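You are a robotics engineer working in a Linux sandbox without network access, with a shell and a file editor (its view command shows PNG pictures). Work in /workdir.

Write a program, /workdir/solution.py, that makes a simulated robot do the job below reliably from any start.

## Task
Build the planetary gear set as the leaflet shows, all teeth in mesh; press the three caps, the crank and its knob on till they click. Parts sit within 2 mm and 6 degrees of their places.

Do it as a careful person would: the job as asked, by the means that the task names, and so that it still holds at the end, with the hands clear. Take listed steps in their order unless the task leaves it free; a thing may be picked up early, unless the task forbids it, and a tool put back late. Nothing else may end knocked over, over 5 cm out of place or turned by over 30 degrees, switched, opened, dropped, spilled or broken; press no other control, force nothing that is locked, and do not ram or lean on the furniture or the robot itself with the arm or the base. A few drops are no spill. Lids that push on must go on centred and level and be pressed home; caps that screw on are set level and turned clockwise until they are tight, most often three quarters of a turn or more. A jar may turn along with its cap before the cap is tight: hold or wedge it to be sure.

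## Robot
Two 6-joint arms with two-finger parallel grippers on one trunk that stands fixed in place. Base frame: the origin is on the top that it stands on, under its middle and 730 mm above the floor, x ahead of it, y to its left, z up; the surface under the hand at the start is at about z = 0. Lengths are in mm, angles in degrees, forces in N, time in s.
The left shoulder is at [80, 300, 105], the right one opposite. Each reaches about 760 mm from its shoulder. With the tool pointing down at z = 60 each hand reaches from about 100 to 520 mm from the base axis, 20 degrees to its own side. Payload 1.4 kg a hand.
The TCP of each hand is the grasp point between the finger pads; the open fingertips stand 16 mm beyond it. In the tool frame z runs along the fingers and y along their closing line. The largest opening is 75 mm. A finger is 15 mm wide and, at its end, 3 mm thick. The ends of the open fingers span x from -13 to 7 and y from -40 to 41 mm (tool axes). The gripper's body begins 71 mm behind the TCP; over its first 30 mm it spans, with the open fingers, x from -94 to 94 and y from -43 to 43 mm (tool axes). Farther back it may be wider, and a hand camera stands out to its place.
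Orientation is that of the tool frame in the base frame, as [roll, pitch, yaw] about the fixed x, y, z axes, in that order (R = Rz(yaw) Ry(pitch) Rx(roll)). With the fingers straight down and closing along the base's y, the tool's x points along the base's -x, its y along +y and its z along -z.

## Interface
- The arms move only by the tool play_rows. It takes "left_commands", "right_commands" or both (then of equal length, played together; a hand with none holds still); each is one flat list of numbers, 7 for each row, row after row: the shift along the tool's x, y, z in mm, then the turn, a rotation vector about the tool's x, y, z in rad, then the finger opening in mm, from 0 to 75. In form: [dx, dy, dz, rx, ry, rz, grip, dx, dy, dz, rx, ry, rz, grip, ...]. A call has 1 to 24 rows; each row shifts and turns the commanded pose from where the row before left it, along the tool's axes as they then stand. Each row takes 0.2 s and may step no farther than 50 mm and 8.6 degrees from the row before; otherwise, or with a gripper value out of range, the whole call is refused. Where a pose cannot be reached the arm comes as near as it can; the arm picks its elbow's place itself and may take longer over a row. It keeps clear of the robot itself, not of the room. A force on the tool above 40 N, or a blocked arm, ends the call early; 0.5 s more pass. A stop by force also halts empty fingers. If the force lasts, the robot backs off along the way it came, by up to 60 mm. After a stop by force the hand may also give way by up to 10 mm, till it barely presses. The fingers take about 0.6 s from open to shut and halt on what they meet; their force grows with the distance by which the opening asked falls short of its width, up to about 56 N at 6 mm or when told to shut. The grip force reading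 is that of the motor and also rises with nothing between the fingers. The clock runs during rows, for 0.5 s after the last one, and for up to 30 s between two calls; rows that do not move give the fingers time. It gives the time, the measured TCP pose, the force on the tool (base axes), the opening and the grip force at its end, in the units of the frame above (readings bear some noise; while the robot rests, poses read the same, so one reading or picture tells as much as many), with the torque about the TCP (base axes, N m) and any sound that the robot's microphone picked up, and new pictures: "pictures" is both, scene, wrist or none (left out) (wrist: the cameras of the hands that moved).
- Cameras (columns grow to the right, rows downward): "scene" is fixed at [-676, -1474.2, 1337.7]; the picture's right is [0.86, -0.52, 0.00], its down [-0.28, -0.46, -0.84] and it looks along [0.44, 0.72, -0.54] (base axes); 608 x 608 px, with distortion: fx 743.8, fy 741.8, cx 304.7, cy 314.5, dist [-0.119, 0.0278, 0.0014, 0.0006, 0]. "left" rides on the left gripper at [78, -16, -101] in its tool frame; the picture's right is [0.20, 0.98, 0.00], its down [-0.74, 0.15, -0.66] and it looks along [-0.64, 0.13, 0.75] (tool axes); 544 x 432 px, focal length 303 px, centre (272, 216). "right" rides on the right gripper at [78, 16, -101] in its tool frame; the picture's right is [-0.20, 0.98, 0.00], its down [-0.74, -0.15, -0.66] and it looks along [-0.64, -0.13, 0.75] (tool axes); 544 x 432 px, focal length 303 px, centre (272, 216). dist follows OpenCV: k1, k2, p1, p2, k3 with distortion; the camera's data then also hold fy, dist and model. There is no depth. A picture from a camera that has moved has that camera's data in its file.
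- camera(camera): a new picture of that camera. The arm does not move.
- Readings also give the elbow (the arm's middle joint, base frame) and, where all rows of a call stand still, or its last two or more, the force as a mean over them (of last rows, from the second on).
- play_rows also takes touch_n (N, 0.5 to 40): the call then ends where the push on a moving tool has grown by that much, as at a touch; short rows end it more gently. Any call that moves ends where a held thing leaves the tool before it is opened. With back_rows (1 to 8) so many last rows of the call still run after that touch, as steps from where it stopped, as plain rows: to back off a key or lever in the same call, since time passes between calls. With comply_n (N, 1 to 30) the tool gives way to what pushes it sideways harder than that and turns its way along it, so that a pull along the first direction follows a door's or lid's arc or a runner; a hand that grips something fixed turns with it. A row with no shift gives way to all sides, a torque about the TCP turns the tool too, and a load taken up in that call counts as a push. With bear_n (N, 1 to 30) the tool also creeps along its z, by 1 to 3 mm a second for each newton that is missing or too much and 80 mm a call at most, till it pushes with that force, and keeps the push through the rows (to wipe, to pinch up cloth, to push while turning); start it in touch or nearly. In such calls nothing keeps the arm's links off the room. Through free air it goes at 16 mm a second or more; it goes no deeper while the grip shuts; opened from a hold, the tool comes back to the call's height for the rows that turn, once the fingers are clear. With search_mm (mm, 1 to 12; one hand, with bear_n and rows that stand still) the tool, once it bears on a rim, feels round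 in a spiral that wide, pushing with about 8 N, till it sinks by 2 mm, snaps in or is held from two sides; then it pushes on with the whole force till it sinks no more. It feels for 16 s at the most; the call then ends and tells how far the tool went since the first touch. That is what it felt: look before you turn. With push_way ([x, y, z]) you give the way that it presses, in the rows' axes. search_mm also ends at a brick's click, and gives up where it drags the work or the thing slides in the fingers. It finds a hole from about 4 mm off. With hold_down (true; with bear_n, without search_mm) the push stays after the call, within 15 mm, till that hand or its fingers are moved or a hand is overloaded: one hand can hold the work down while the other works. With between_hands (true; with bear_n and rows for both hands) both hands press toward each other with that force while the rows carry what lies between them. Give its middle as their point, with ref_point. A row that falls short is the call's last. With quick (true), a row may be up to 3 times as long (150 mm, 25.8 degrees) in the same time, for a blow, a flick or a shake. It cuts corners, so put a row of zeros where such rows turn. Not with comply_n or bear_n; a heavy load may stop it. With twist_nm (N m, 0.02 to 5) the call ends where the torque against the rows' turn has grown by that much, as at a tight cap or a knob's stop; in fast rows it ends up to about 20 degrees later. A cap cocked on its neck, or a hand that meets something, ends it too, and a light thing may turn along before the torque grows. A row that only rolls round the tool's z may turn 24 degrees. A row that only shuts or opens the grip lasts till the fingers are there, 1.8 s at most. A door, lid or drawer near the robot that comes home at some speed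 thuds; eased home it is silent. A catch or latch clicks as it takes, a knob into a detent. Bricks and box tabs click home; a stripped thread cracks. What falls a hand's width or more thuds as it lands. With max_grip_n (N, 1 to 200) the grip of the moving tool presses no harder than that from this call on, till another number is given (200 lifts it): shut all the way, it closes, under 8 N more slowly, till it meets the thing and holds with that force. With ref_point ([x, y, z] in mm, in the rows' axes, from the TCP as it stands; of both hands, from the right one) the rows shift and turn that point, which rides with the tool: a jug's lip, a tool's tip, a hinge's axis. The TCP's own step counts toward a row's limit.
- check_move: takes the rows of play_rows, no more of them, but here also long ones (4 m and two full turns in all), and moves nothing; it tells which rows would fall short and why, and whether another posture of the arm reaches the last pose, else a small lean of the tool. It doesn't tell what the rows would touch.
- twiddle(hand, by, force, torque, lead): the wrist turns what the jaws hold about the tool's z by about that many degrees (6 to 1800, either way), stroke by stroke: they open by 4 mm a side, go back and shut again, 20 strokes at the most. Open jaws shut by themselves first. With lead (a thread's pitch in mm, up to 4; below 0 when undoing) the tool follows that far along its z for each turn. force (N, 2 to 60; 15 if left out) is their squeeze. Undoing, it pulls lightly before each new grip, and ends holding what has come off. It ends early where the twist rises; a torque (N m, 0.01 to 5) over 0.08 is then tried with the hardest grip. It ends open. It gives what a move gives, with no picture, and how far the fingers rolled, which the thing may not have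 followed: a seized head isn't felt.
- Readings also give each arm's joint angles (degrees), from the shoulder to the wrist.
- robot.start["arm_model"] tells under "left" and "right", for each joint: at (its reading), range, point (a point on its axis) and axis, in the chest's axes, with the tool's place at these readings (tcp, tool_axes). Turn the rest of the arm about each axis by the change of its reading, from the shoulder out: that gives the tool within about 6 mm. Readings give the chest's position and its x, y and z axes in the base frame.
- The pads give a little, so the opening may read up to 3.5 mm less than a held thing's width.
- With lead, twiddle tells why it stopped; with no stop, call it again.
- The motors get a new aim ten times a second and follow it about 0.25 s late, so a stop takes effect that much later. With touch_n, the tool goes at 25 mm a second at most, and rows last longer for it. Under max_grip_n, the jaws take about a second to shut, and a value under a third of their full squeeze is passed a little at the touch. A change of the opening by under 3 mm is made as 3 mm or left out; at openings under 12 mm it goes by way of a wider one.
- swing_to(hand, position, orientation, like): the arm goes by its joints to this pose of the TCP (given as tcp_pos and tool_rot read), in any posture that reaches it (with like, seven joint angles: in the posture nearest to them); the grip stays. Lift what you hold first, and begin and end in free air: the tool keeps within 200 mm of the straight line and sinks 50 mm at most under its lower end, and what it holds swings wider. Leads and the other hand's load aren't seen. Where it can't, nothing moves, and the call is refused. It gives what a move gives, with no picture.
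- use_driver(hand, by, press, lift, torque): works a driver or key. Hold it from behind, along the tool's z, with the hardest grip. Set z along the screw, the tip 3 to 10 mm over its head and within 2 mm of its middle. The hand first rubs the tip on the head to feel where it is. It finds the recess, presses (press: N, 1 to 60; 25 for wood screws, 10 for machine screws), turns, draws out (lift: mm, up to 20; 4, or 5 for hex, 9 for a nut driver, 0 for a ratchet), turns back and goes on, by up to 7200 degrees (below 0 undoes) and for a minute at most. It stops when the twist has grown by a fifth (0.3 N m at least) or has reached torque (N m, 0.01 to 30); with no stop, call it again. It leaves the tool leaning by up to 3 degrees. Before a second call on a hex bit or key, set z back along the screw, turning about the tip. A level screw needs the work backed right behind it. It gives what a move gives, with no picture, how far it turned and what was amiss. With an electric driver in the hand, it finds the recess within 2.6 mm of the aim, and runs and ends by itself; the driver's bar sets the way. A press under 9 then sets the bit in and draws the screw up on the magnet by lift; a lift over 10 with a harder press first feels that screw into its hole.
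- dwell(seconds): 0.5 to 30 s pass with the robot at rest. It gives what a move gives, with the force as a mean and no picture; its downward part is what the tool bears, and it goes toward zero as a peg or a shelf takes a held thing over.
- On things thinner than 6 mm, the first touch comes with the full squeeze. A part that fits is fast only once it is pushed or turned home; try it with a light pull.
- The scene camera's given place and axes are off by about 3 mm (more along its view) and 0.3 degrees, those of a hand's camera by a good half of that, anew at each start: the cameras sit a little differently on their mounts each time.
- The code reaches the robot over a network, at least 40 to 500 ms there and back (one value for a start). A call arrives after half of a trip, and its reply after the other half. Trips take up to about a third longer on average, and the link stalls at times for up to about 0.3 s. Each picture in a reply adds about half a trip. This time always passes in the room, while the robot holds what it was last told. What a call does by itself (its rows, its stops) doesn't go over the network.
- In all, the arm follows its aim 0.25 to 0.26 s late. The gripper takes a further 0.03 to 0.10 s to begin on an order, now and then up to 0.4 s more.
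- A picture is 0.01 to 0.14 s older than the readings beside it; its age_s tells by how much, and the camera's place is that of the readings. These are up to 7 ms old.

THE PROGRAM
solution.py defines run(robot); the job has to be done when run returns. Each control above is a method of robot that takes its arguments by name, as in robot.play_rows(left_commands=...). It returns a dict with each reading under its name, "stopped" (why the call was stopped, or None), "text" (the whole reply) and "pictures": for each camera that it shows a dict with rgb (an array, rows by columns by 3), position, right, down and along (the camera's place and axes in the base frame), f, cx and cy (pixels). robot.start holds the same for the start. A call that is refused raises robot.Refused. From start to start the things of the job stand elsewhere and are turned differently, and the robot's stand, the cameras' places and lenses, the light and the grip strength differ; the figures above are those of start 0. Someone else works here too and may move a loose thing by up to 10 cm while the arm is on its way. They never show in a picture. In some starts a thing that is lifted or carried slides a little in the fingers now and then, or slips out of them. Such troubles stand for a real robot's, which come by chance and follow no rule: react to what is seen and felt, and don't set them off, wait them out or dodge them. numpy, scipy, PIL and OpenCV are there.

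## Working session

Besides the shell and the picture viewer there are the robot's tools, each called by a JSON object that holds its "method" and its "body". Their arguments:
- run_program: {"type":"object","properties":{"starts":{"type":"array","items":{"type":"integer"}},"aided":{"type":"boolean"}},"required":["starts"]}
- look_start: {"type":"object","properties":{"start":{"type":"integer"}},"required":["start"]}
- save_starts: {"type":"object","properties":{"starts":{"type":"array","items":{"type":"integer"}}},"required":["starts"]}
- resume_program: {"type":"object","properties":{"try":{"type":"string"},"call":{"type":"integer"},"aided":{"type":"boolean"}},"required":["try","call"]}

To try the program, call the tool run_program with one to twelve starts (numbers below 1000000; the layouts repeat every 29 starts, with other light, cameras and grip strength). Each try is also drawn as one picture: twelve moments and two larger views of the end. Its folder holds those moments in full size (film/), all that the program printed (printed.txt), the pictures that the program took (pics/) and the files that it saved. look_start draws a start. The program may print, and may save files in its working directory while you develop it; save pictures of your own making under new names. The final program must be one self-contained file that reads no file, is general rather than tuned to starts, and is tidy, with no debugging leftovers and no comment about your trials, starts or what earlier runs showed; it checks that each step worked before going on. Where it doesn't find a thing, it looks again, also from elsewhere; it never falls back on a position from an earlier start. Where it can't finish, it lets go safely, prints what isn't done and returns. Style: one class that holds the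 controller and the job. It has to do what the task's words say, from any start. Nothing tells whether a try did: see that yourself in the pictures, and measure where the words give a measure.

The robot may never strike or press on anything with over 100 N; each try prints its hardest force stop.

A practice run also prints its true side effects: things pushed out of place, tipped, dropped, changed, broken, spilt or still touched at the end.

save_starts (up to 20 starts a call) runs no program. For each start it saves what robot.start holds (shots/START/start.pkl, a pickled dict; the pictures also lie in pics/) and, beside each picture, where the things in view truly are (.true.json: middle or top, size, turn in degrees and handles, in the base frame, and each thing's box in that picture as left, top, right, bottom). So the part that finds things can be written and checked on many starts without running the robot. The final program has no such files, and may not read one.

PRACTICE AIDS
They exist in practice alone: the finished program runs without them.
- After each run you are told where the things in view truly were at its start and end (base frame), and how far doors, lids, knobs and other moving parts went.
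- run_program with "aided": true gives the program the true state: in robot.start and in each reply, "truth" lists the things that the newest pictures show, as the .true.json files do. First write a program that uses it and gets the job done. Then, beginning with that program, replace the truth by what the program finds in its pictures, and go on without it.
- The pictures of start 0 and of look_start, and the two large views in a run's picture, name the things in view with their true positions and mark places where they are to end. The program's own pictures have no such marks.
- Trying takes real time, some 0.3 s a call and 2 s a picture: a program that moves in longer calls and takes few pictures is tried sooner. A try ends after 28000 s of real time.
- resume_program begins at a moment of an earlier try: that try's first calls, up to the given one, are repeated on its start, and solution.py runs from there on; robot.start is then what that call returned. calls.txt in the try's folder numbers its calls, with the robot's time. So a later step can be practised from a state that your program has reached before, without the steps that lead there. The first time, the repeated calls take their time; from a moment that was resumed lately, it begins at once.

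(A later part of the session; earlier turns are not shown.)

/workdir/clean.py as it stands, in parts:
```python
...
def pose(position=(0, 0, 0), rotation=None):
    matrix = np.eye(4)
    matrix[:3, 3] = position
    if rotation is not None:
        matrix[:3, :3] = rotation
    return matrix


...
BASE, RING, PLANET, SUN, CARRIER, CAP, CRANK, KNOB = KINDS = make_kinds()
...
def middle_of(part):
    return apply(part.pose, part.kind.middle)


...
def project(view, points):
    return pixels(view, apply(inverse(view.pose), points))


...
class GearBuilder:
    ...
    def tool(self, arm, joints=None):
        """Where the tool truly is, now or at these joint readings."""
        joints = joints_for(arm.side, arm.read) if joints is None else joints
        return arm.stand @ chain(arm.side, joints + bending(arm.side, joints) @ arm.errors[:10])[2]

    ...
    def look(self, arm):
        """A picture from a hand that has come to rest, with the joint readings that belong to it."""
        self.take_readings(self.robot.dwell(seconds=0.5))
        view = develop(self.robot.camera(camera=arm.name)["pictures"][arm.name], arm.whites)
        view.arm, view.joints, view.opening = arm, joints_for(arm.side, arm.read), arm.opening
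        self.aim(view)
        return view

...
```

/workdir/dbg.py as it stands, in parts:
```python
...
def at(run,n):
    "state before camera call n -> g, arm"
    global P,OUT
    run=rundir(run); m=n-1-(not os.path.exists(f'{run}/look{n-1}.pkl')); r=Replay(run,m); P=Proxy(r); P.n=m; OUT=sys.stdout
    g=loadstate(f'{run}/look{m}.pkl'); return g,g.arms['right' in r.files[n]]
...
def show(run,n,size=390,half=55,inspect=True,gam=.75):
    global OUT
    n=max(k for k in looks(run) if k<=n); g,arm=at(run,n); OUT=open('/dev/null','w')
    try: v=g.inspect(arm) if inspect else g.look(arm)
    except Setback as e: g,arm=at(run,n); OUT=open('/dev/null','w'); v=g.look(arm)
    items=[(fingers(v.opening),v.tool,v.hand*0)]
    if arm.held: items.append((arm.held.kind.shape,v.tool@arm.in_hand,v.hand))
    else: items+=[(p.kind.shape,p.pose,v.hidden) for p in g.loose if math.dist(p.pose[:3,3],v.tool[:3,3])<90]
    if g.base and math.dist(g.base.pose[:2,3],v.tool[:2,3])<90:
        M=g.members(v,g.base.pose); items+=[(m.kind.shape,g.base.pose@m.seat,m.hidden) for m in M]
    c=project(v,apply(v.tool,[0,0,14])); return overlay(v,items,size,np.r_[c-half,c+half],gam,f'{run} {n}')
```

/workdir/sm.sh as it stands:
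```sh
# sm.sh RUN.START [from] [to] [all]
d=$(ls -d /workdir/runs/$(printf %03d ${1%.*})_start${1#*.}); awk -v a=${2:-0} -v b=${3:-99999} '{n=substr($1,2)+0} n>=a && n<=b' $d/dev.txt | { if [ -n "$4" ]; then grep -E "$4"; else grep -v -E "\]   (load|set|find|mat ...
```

{"method": "run_program", "body": {"starts": [10,11,12,13,14,15,16,17]}}

```text
start 10: the program ran to its end; ended at 1075 s after 673 calls; force stops 0; side effects: none; picture: runs/036_start10/film.png
truly, at the start (base frame, mm): gear base middle [360.0, -10.0, 18.0], turned -90.0 degrees; ring gear middle [388.0, 148.0, 6.0], turned 30.0 degrees; planet gear middle [383.0, -157.0, 6.0], turned -53.0 degrees; planet gear middle [298.0, -212.0, 6.0], turned 169.0 degrees; planet gear middle [341.0, -283.0, 6.0], turned -6.0 degrees; sun gear middle [162.0, 11.0, 21.0], turned -9.0 degrees; planet carrier middle [139.0, 174.0, 4.0], turned -79.0 degrees; pin cap middle [252.0, -151.0, 6.0], turned 15.0 degrees; pin cap middle [456.0, -104.0, 6.0], turned 4.0 degrees; pin cap middle [232.0, -87.0, 6.0], turned 134.0 degrees; crank arm middle [223.0, -213.0, 9.0], turned -79.0 degrees; crank knob middle [418.0, -264.0, 7.0], turned 146.0 degrees; square stem middle [435.0, -380.0, 60.0], turned -90.0 degrees; vise head middle [340.0, -355.0, 23.0], turned -98.0 degrees; brass sleeve middle [350.0, -425.0, 18.0], turned -82.0 degrees; rotary crank middle [267.0, -369.0, 12.0], turned -80.0 degrees
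truly, at the end (base frame, mm): gear base middle [359.0, -10.0, 18.0], turned -90.0 degrees; ring gear middle [358.0, -10.0, 15.0], turned 110.0 degrees; planet gear middle [389.0, -10.0, 15.0], turned -75.0 degrees; planet gear middle [344.0, 16.0, 15.0], turned -103.0 degrees; planet gear middle [344.0, -36.0, 15.0], turned 135.0 degrees; sun gear middle [359.0, -10.0, 30.0], turned 179.0 degrees; planet carrier middle [366.0, -10.0, 25.0], turned -90.0 degrees; pin cap middle [344.0, -36.0, 36.0], turned 103.0 degrees; pin cap middle [344.0, 16.0, 36.0], turned 40.0 degrees; crank arm middle [377.0, -10.0, 52.0], turned -1.0 degrees; crank knob middle [418.0, -264.0, 7.0], turned 146.0 degrees; knurled nut middle [270.0, -450.0, 7.0], turned 90.0 degrees; rotary crank middle [267.0, -369.0, 12.0], turned -80.0 degrees; brass sleeve middle [350.0, -425.0, 18.0], turned -82.0 degrees; vise head middle [340.0, -355.0, 23.0], turned -98.0 degrees; jaw shaft middle [255.0, -580.0, 24.0], turned 90.0 degrees
DROP planet carrier 40
Setback: the planet carrier slipped out of the fingers.
DROP crank 70
Setback: the crank slipped out of the fingers.
ENOUGH 10
Not done: crank knob.

start 11: the program ran to its end; ended at 961 s after 611 calls; force stops 0; side effects: none; picture: runs/036_start11/film.png
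truly, at the start (base frame, mm): gear base middle [415.0, 144.0, 18.0], turned -93.0 degrees; ring gear middle [407.0, 323.0, 6.0], turned -136.0 degrees; planet gear middle [198.0, -10.0, 6.0], turned 156.0 degrees; planet gear middle [113.0, -13.0, 6.0], turned 165.0 degrees; planet gear middle [408.0, -25.0, 6.0], turned 15.0 degrees; sun gear middle [346.0, -13.0, 21.0], turned 48.0 degrees; planet carrier middle [278.0, 188.0, 4.0], turned -88.0 degrees; pin cap middle [184.0, 244.0, 6.0], turned 10.0 degrees; pin cap middle [456.0, 49.0, 6.0], turned 113.0 degrees; pin cap middle [298.0, 304.0, 6.0], turned 51.0 degrees; crank arm middle [205.0, 72.0, 9.0], turned -104.0 degrees; crank knob middle [494.0, 25.0, 7.0], turned 162.0 degrees; brass sleeve middle [400.0, -275.0, 18.0], turned -82.0 degrees; vise head middle [390.0, -205.0, 23.0], turned -98.0 degrees; knurled nut middle [320.0, -300.0, 7.0], turned 90.0 degrees; vise pedestal middle [420.0, -420.0, 16.0], turned -90.0 degrees
truly, at the end (base frame, mm): gear base middle [416.0, 143.0, 18.0], turned -92.0 degrees; ring gear middle [416.0, 143.0, 15.0], turned -2.0 degrees; planet gear middle [400.0, 117.0, 15.0], turned 12.0 degrees; planet gear middle [446.0, 141.0, 15.0], turned 132.0 degrees; planet gear middle [402.0, 169.0, 15.0], turned 103.0 degrees; sun gear middle [304.0, 57.0, 12.0], turned 69.0 degrees; planet carrier middle [278.0, 188.0, 4.0], turned -88.0 degrees; pin cap middle [184.0, 244.0, 6.0], turned 10.0 degrees; pin cap middle [456.0, 49.0, 6.0], turned 113.0 degrees; pin cap middle [298.0, 304.0, 6.0], turned 51.0 degrees; crank arm middle [205.0, 72.0, 9.0], turned -104.0 degrees; crank knob middle [494.0, 25.0, 7.0], turned 162.0 degrees; jaw shaft middle [305.0, -430.0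, 24.0], turned 90.0 degrees; knurled nut middle [320.0, -300.0, 7.0], turned 90.0 degrees; vise pedestal middle [420.0, -420.0, 16.0], turned -90.0 degrees; brass sleeve middle [400.0, -275.0, 18.0], turned -82.0 degrees
DROP sun gear 100
Setback: the sun gear slipped out of the fingers.
Setback: the sun gear is not to be seen.
Setback: the sun gear is not to be seen.
Setback: the sun gear is not to be seen.
Setback: the sun gear is not to be seen.
ENOUGH 4
Not done: sun gear, planet carrier, pin cap, pin cap, pin cap, crank, crank knob.

start 12: the program ran to its end; ended at 809 s after 493 calls; force stops 0; side effects: none; picture: runs/036_start12/film.png
truly, at the start (base frame, mm): gear base middle [433.0, 59.0, 18.0], turned -175.0 degrees; ring gear middle [455.0, 258.0, 6.0], turned -86.0 degrees; planet gear middle [364.0, -127.0, 6.0], turned 46.0 degrees; planet gear middle [299.0, -191.0, 6.0], turned -139.0 degrees; planet gear middle [284.0, -58.0, 6.0], turned -140.0 degrees; sun gear middle [591.0, -230.0, 21.0], turned -56.0 degrees; planet carrier middle [289.0, 201.0, 4.0], turned -28.0 degrees; pin cap middle [492.0, -91.0, 6.0], turned -10.0 degrees; pin cap middle [158.0, -33.0, 6.0], turned -139.0 degrees; pin cap middle [233.0, 121.0, 6.0], turned 143.0 degrees; crank arm middle [528.0, -223.0, 9.0], turned -98.0 degrees; crank knob middle [446.0, -218.0, 7.0], turned 5.0 degrees; vise head middle [390.0, -305.0, 23.0], turned -98.0 degrees; square stem middle [485.0, -330.0, 60.0], turned -90.0 degrees; brass sleeve middle [400.0, -375.0, 18.0], turned -82.0 degrees; rotary crank middle [317.0, -319.0, 12.0], turned -80.0 degrees
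truly, at the end (base frame, mm): gear base middle [432.0, 60.0, 18.0], turned -175.0 degrees; ring gear middle [432.0, 60.0, 15.0], turned 85.0 degrees; planet gear middle [405.0, 73.0, 15.0], turned -130.0 degrees; planet gear middle [435.0, 31.0, 15.0], turned -131.0 degrees; planet gear middle [457.0, 77.0, 15.0], turned -130.0 degrees; sun gear middle [591.0, -230.0, 21.0], turned -56.0 degrees; planet carrier middle [289.0, 201.0, 4.0], turned -28.0 degrees; pin cap middle [492.0, -91.0, 6.0], turned -10.0 degrees; pin cap middle [158.0, -33.0, 6.0], turned -139.0 degrees; pin cap middle [233.0, 121.0, 6.0], turned 143.0 degrees; crank arm middle [528.0, -223.0, 9.0], turned -98.0 degrees; crank knob middle [446.0, -218.0, 7.0], turned 5.0 degrees; knurled nut middle [320.0, -400.0, 7.0], turned 90.0 degrees; jaw shaft middle [305.0, -530.0, 24.0], turned 90.0 degrees; rotary crank middle [317.0, -319.0, 12.0], turned -80.0 degrees; brass sleeve middle [400.0, -375.0, 18.0], turned -82.0 degrees
DROP planet gear 125
Setback: the planet gear slipped out of the fingers.
DROP planet gear 100
Setback: the planet gear slipped out of the fingers.
DROP planet gear 75
Setback: the planet gear slipped out of the fingers.
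ENOUGH 4
Not done: sun gear, planet carrier, pin cap, pin cap, pin cap, crank, crank knob.

start 13: the program ran to its end; ended at 2725 s after 1552 calls; force stops 0; side effects: none; picture: runs/036_start13/film.png
truly, at the start (base frame, mm): gear base middle [399.0, 256.0, 18.0], turned 174.0 degrees; ring gear middle [422.0, 420.0, 6.0], turned -107.0 degrees; planet gear middle [377.0, 23.0, 6.0], turned -128.0 degrees; planet gear middle [225.0, -5.0, 6.0], turned -155.0 degrees; planet gear middle [248.0, 156.0, 6.0], turned 118.0 degrees; sun gear middle [283.0, 94.0, 21.0], turned 114.0 degrees; pin cap middle [202.0, 191.0, 6.0], turned -89.0 degrees; pin cap middle [218.0, 288.0, 6.0], turned -142.0 degrees; crank arm middle [150.0, 267.0, 9.0], turned -77.0 degrees; crank knob middle [497.0, 143.0, 7.0], turned 27.0 degrees; vise pedestal middle [420.0, -320.0, 16.0], turned -90.0 degrees; jaw shaft middle [305.0, -330.0, 24.0], turned 90.0 degrees; brass sleeve middle [400.0, -175.0, 18.0], turned -82.0 degrees; knurled nut middle [320.0, -200.0, 7.0], turned 90.0 degrees; square stem middle [485.0, -130.0, 60.0], turned -90.0 degrees; vise head middle [390.0, -105.0, 23.0], turned -98.0 degrees
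truly, at the end (base frame, mm): gear base middle [398.0, 256.0, 18.0], turned 174.0 degrees; ring gear middle [399.0, 256.0, 15.0], turned 54.0 degrees; planet gear middle [396.0, 226.0, 15.0], turned 100.0 degrees; planet gear middle [426.0, 268.0, 15.0], turned -170.0 degrees; planet gear middle [374.0, 274.0, 15.0], turned 69.0 degrees; sun gear middle [399.0, 256.0, 30.0], turned 174.0 degrees; planet carrier middle [392.0, 260.0, 25.0], turned 54.0 degrees; pin cap middle [426.0, 268.0, 36.0], turned -6.0 degrees; pin cap middle [281.0, 3.0, 6.0], turned -70.0 degrees; pin cap middle [374.0, 274.0, 36.0], turned -150.0 degrees; crank arm middle [150.0, 267.0, 9.0], turned -77.0 degrees; crank knob middle [497.0, 143.0, 7.0], turned 27.0 degrees; bobbin rest middle [322.0, -518.0, 23.0], turned -93.0 degrees; jaw shaft middle [305.0, -330.0, 24.0], turned 90.0 degrees; vise pedestal middle [420.0, -320.0, 16.0], turned -90.0 degrees; sight screen middle [447.0, -539.0, 33.0], turned -86.0 degrees
DROP pin cap 130
Setback: the pin cap slipped out of the fingers.
DROP pin cap 130
Setback: the pin cap slipped out of the fingers.
Setback: no hand can take the pin cap to its place.
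DROP pin cap 130
Setback: the pin cap slipped out of the fingers.
Setback: the pin cap did not go on.
Setback: the pin cap did not go on.
Setback: the pin cap slipped out of the fingers.
Setback: the pin cap is no longer there.
Setback: the pin cap did not go on.
Setback: the pin cap did not go on.
Setback: the pin cap did not go on.
Setback: the pin cap did not go on.
Setback: the pin cap did not go on.
Setback: the pin cap did not go on.
Not done: pin cap, crank, crank knob.

start 14: the program ran to its end; ended at 1309 s after 805 calls; force stops 0; side effects: none; picture: runs/036_start14/film.png
truly, at the start (base frame, mm): gear base middle [347.0, 12.0, 18.0], turned -101.0 degrees; ring gear middle [400.0, 164.0, 6.0], turned 86.0 degrees; planet gear middle [109.0, -50.0, 6.0], turned 68.0 degrees; planet gear middle [370.0, -227.0, 6.0], turned -54.0 degrees; planet gear middle [399.0, -134.0, 6.0], turned 51.0 degrees; sun gear middle [221.0, -55.0, 21.0], turned -10.0 degrees; planet carrier middle [262.0, 239.0, 4.0], turned 56.0 degrees; pin cap middle [224.0, 112.0, 6.0], turned -164.0 degrees; pin cap middle [181.0, 260.0, 6.0], turned -31.0 degrees; pin cap middle [352.0, 283.0, 6.0], turned 22.0 degrees; crank arm middle [214.0, -139.0, 9.0], turned 109.0 degrees; square stem middle [435.0, -330.0, 60.0], turned -90.0 degrees; vise head middle [340.0, -305.0, 23.0], turned -98.0 degrees; brass sleeve middle [350.0, -375.0, 18.0], turned -82.0 degrees; rotary crank middle [267.0, -319.0, 12.0], turned -80.0 degrees; knurled nut middle [270.0, -400.0, 7.0], turned 90.0 degrees
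truly, at the end (base frame, mm): gear base middle [347.0, 13.0, 18.0], turned -101.0 degrees; ring gear middle [347.0, 13.0, 15.0], turned 118.0 degrees; planet gear middle [327.0, -10.0, 15.0], turned -89.0 degrees; planet gear middle [337.0, 41.0, 15.0], turned 1.0 degrees; planet gear middle [376.0, 7.0, 15.0], turned 2.0 degrees; sun gear middle [347.0, 13.0, 30.0], turned 22.0 degrees; planet carrier middle [353.0, 12.0, 25.0], turned -101.0 degrees; pin cap middle [327.0, -10.0, 36.0], turned 152.0 degrees; pin cap middle [376.0, 7.0, 36.0], turned -19.0 degrees; crank arm middle [340.0, 29.0, 52.0], turned 112.0 degrees; crank knob middle [332.0, 48.0, 63.0], turned 138.0 degrees; knurled nut middle [270.0, -400.0, 7.0], turned 90.0 degrees; jaw shaft middle [255.0, -530.0, 24.0], turned 90.0 degrees; brass sleeve middle [350.0, -375.0, 18.0], turned -82.0 degrees; rotary crank middle [267.0, -319.0, 12.0], turned -80.0 degrees; vise head middle [340.0, -305.0, 23.0], turned -98.0 degrees
DROP crank 120
Setback: the crank slipped out of the fingers.
DROP crank knob 120
Setback: the crank knob slipped out of the fingers.
ENOUGH 11
Not done: turning the crank to its place.

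start 15: the program ran to its end; ended at 2474 s after 1783 calls; force stops 0; side effects: none; picture: runs/036_start15/film.png
truly, at the start (base frame, mm): gear base middle [455.0, 123.0, 18.0], turned -90.0 degrees; ring gear middle [446.0, 420.0, 6.0], turned 143.0 degrees; planet gear middle [271.0, -43.0, 6.0], turned -53.0 degrees; planet gear middle [297.0, 99.0, 6.0], turned -170.0 degrees; sun gear middle [589.0, -125.0, 21.0], turned 178.0 degrees; planet carrier middle [303.0, 313.0, 4.0], turned 124.0 degrees; pin cap middle [210.0, -49.0, 6.0], turned -49.0 degrees; pin cap middle [421.0, 316.0, 6.0], turned 71.0 degrees; pin cap middle [245.0, 157.0, 6.0], turned 126.0 degrees; crank arm middle [303.0, 156.0, 9.0], turned -167.0 degrees; crank knob middle [345.0, 70.0, 7.0], turned 111.0 degrees; brass sleeve middle [400.0, -275.0, 18.0], turned -82.0 degrees; vise head middle [390.0, -205.0, 23.0], turned -98.0 degrees; knurled nut middle [320.0, -300.0, 7.0], turned 90.0 degrees; vise pedestal middle [420.0, -420.0, 16.0], turned -90.0 degrees; jaw shaft middle [305.0, -430.0, 24.0], turned 90.0 degrees
truly, at the end (base frame, mm): gear base middle [455.0, 122.0, 18.0], turned -90.0 degrees; ring gear middle [455.0, 122.0, 15.0], turned -81.0 degrees; planet gear middle [440.0, 97.0, 15.0], turned 163.0 degrees; planet gear middle [440.0, 148.0, 15.0], turned -106.0 degrees; planet gear middle [485.0, 122.0, 15.0], turned 162.0 degrees; sun gear middle [455.0, 122.0, 30.0], turned -149.0 degrees; planet carrier middle [462.0, 122.0, 25.0], turned -90.0 degrees; pin cap middle [440.0, 96.0, 36.0], turned -174.0 degrees; pin cap middle [279.0, -8.0, 6.0], turned 83.0 degrees; pin cap middle [485.0, 122.0, 36.0], turned -157.0 degrees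; crank arm middle [303.0, 156.0, 9.0], turned -167.0 degrees; crank knob middle [345.0, 70.0, 7.0], turned 111.0 degrees; jaw shaft middle [305.0, -430.0, 24.0], turned 90.0 degrees; knurled nut middle [320.0, -300.0, 7.0], turned 90.0 degrees; vise pedestal middle [420.0, -420.0, 16.0], turned -90.0 degrees; bobbin rest middle [322.0, -618.0, 23.0], turned -93.0 degrees
DROP pin cap 120
Setback: the pin cap slipped out of the fingers.
DROP pin cap 110
Setback: the pin cap slipped out of the fingers.
DROP pin cap 100
Setback: the pin cap slipped out of the fingers.
Setback: the pin cap did not go on.
Setback: the pin cap did not go on.
Setback: the pin cap did not go on.
Setback: the pin cap did not go on.
Setback: the pin cap did not go on.
Setback: the pin cap did not go on.
Setback: the pin cap did not go on.
Setback: the pin cap did not go on.
Setback: the pin cap did not go on.
Setback: the pin cap did not go on.
Not done: pin cap, crank, crank knob.

start 16: the program ran to its end; ended at 874 s after 523 calls; force stops 0; side effects: none; picture: runs/036_start16/film.png
truly, at the start (base frame, mm): gear base middle [385.0, 112.0, 18.0], turned -93.0 degrees; ring gear middle [449.0, 331.0, 6.0], turned -94.0 degrees; planet gear middle [393.0, -130.0, 6.0], turned -174.0 degrees; planet gear middle [172.0, 48.0, 6.0], turned 80.0 degrees; planet gear middle [189.0, 202.0, 6.0], turned -161.0 degrees; sun gear middle [401.0, -11.0, 21.0], turned -47.0 degrees; planet carrier middle [319.0, 321.0, 4.0], turned 128.0 degrees; pin cap middle [303.0, 401.0, 6.0], turned -71.0 degrees; pin cap middle [271.0, 7.0, 6.0], turned -178.0 degrees; pin cap middle [236.0, 118.0, 6.0], turned 140.0 degrees; crank arm middle [344.0, -7.0, 9.0], turned 105.0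 degrees; crank knob middle [358.0, 237.0, 7.0], turned 54.0 degrees; brass sleeve middle [400.0, -275.0, 18.0], turned -82.0 degrees; vise head middle [390.0, -205.0, 23.0], turned -98.0 degrees; knurled nut middle [320.0, -300.0, 7.0], turned 90.0 degrees; vise pedestal middle [420.0, -420.0, 16.0], turned -90.0 degrees
truly, at the end (base frame, mm): gear base middle [385.0, 112.0, 18.0], turned -93.0 degrees; ring gear middle [385.0, 112.0, 15.0], turned 27.0 degrees; planet gear middle [372.0, 138.0, 15.0], turned 42.0 degrees; planet gear middle [415.0, 110.0, 15.0], turned 162.0 degrees; planet gear middle [369.0, 87.0, 15.0], turned 41.0 degrees; sun gear middle [386.0, 111.0, 30.0], turned -33.0 degrees; planet carrier middle [382.0, 106.0, 25.0], turned 147.0 degrees; pin cap middle [303.0, 401.0, 6.0], turned -71.0 degrees; pin cap middle [271.0, 7.0, 6.0], turned -178.0 degrees; pin cap middle [236.0, 118.0, 6.0], turned 140.0 degrees; crank arm middle [344.0, -7.0, 9.0], turned 105.0 degrees; crank knob middle [358.0, 237.0, 7.0], turned 70.0 degrees; jaw shaft middle [305.0, -430.0, 24.0], turned 90.0 degrees; knurled nut middle [320.0, -300.0, 7.0], turned 90.0 degrees; vise pedestal middle [420.0, -420.0, 16.0], turned -90.0 degrees; bobbin rest middle [322.0, -618.0, 23.0], turned -93.0 degrees
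DROP sun gear 120
Setback: the sun gear slipped out of the fingers.
DROP planet carrier 120
Setback: the planet carrier slipped out of the fingers.
ENOUGH 6
Not done: pin cap, pin cap, pin cap, crank, crank knob.

start 17: the program ran to its end; ended at 410 s after 235 calls; force stops 0; side effects: none; picture: runs/036_start17/film.png
truly, at the start (base frame, mm): gear base middle [446.0, 44.0, 18.0], turned -81.0 degrees; ring gear middle [445.0, 251.0, 6.0], turned 91.0 degrees; planet gear middle [572.0, -220.0, 6.0], turned 44.0 degrees; planet gear middle [296.0, -183.0, 6.0], turned -105.0 degrees; planet gear middle [346.0, -118.0, 6.0], turned 102.0 degrees; sun gear middle [256.0, -20.0, 21.0], turned 137.0 degrees; planet carrier middle [265.0, 211.0, 4.0], turned 34.0 degrees; pin cap middle [327.0, 31.0, 6.0], turned 118.0 degrees; pin cap middle [377.0, -253.0, 6.0], turned -38.0 degrees; pin cap middle [156.0, 197.0, 6.0], turned 138.0 degrees; crank arm middle [434.0, -220.0, 9.0], turned -85.0 degrees; crank knob middle [205.0, -13.0, 7.0], turned -41.0 degrees; vise head middle [390.0, -305.0, 23.0], turned -98.0 degrees; square stem middle [485.0, -330.0, 60.0], turned -90.0 degrees; brass sleeve middle [400.0, -375.0, 18.0], turned -82.0 degrees; rotary crank middle [317.0, -319.0, 12.0], turned -80.0 degrees
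truly, at the end (base frame, mm): gear base middle [446.0, 44.0, 18.0], turned -81.0 degrees; ring gear middle [446.0, 43.0, 15.0], turned -120.0 degrees; planet gear middle [572.0, -220.0, 6.0], turned 44.0 degrees; planet gear middle [435.0, 16.0, 15.0], turned -64.0 degrees; planet gear middle [404.0, -21.0, 11.0], turned 101.0 degrees; sun gear middle [256.0, -20.0, 21.0], turned 137.0 degrees; planet carrier middle [265.0, 211.0, 4.0], turned 34.0 degrees; pin cap middle [327.0, 31.0, 6.0], turned 118.0 degrees; pin cap middle [377.0, -253.0, 6.0], turned -38.0 degrees; pin cap middle [156.0, 197.0, 6.0], turned 138.0 degrees; crank arm middle [434.0, -220.0, 9.0], turned -85.0 degrees; crank knob middle [205.0, -13.0, 7.0], turned -41.0 degrees; knurled nut middle [320.0, -400.0, 7.0], turned 90.0 degrees; jaw shaft middle [305.0, -530.0, 24.0], turned 90.0 degrees; rotary crank middle [317.0, -319.0, 12.0], turned -80.0 degrees; brass sleeve middle [400.0, -375.0, 18.0], turned -82.0 degrees
DROP planet gear 50
Setback: the planet gear slipped out of the fingers.
ENOUGH 2
Not done: planet gear, planet gear, sun gear, planet carrier, pin cap, pin cap, pin cap, crank, crank knob.
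```

```bash
cd /workdir; W=120 sh sm.sh 36.15 380 900 "DROP|PLAN|find|did not" | head -32; W=120 sh sm.sh 36.13 600 1100 "DROP|PLAN|find|>>" | head -30
```

```text
[389 590] PLAN pin cap (212.6,-44.3 h-5.2) left (211,-44,18 yaw-5 pitch-0) 
[393 601]   find (213.1,-44.2 h-5.2) moved 0.5 
[399 608]   find (214.1,-43.9 h-5.2) moved 1.0 
[406 615]   find (213.6,-43.7 h-5.2) moved 0.5 
[411 624] DROP pin cap 120 55 (337.2,48.5,57.2 h-4.8 t0.4)
[411] >> DROP pin cap 120
[467 714] PLAN pin cap (392.2,56.7 h-3.4) left (391,57,18 yaw-3 pitch-0) 
[471 752]   find (391.9,56.8 h-3.4) moved 0.3 
[478 760]   find (392.1,56.9 h-3.4) moved 0.2 
[484 767]   find (392.9,58.0 h-3.4) moved 1.3 
[526 824] PLAN pin cap (412.6,327.8 h4.4) left (411,328,18 yaw4 pitch-0) 
[530 836]   find (412.3,327.6 h4.4) moved 0.3 
[536 842]   find (412.1,327.8 h4.4) moved 0.3 
[540 846]   find (412.1,328.3 h4.4) moved 0.5 
[545 854] DROP pin cap 110 65 (425.6,268.1,63.6 h4.2 t0.5)
[545] >> DROP pin cap 110
[601 941] PLAN pin cap (241.8,162.5 h0.2) left (240,163,18 yaw0 pitch-0) 
[605 977]   find (241.7,162.2 h0.2) moved 0.3 
[612 985]   find (241.8,162.7 h0.2) moved 0.5 
[615 988]   find (242.2,163.2 h0.2) moved 0.6 
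[658 1044] PLAN pin cap (426.4,267.6 h-5.9) left (425,268,18 yaw-6 pitch-0) 
[661 1052]   find (426.0,268.0 h-5.9) moved 0.5 
[667 1059]   find (425.9,268.5 h-5.9) moved 0.5 
[670 1062]   find (426.1,267.9 h-5.9) moved 0.7 
[675 1071] DROP pin cap 100 75 (427.2,256.5,75.1 h-5.5 t0.6)
[675] >> DROP pin cap 100
[731 1160] PLAN pin cap (418.7,258.1 h-4.3) left (417,258,18 yaw-4 pitch-0) 
[734 1190]   find (418.2,257.1 h-4.3) moved 1.1 
[745 1202]   find (418.2,257.5 h-4.3) moved 0.3 
[751 1208]   find (418.4,257.7 h-4.3) moved 0.3 
[836] >> Setback: the pin cap did not go on.
[617 1136] PLAN pin cap (265.9,282.6 h-7.5) left (264,283,18 yaw-7 pitch-0) 
[620 1161]   find (265.1,281.7 h-7.5) moved 1.2 
[626 1169]   find (264.9,282.1 h-7.5) moved 0.5 
[629 1173]   find (265.7,282.5 h-7.5) moved 0.9 
[636 1185] DROP pin cap 130 50 (253.0,285.8,49.1 h-7.4)
[636] >> DROP pin cap 130
[638] >> Setback: the pin cap slipped out of the fingers.
[692 1287] PLAN pin cap (272.5,284.2 h-2.8) left (271,284,18 yaw-3 pitch-0) 
[695 1314]   find (272.4,283.1 h-2.8) moved 1.2 
[701 1322]   find (272.8,283.9 h-2.8) moved 0.9 
[704 1326]   find (273.1,284.3 h-2.8) moved 0.6 
[806] >> Setback: the pin cap did not go on.
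[897] >> Setback: the pin cap did not go on.
[897 1605] PLAN pin cap (279.6,-0.4 h-3.4) left (278,-0,18 yaw-3 pitch-0) 
[900 1608]   find (279.5,-0.1 h-3.4) moved 0.4 
[906 1616]   find (279.7,0.1 h-3.4) moved 0.3 
[912 1624]   find (279.6,0.1 h-3.4) moved 0.1 
[918] >> Setback: the pin cap slipped out of the fingers.
[972 1740] PLAN pin cap (314.5,53.7 h3.4) left (313,54,18 yaw3 pitch-0) 
[977] >> Setback: the pin cap is no longer there.
[1031 1883] PLAN pin cap (247.0,27.1 h-3.4) left (246,27,18 yaw-3 pitch-0) 
[1035 1924]   find (247.4,27.3 h-3.4) moved 0.5 
[1041 1933]   find (248.3,28.0 h-3.4) moved 1.2 
[1044 1938]   find (249.0,28.2 h-3.4) moved 0.7 
```

```bash
cd /workdir && cat > cp1.py <<'E'
from dbg import *
import dbg
def crop(run,n):
    g,arm=at(run,n); dbg.OUT=open('/dev/null','w'); v=g.look(arm)
    p=min((p for p in g.loose if p.kind is CAP),key=lambda p:math.dist(p.pose[:2,3],v.tool[:2,3]))
    c=project(v,middle_of(p)).astype(int); im=v.image[c[1]-32:c[1]+32,c[0]-32:c[0]+32][::-1,::-1,::-1]
    im=cv2.resize((255*np.clip(im/160,0,1)**.6).astype('u1'),None,fx=2.5,fy=2.5,interpolation=cv2.INTER_CUBIC); cv2.putText(im,f'{run} {n}',(2,12),0,.4,(255,0,255)); return im
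rows=[[('36.15',n) for n in (661,667,670,734,745,751)],[('36.13',n) for n in (620,626,629,695,701,704)]]
cv2.imwrite('v/a.png',np.vstack([np.hstack([crop(*a) for a in r]) for r in rows]))
E
python cp1.py
```

```text
(no output)
```

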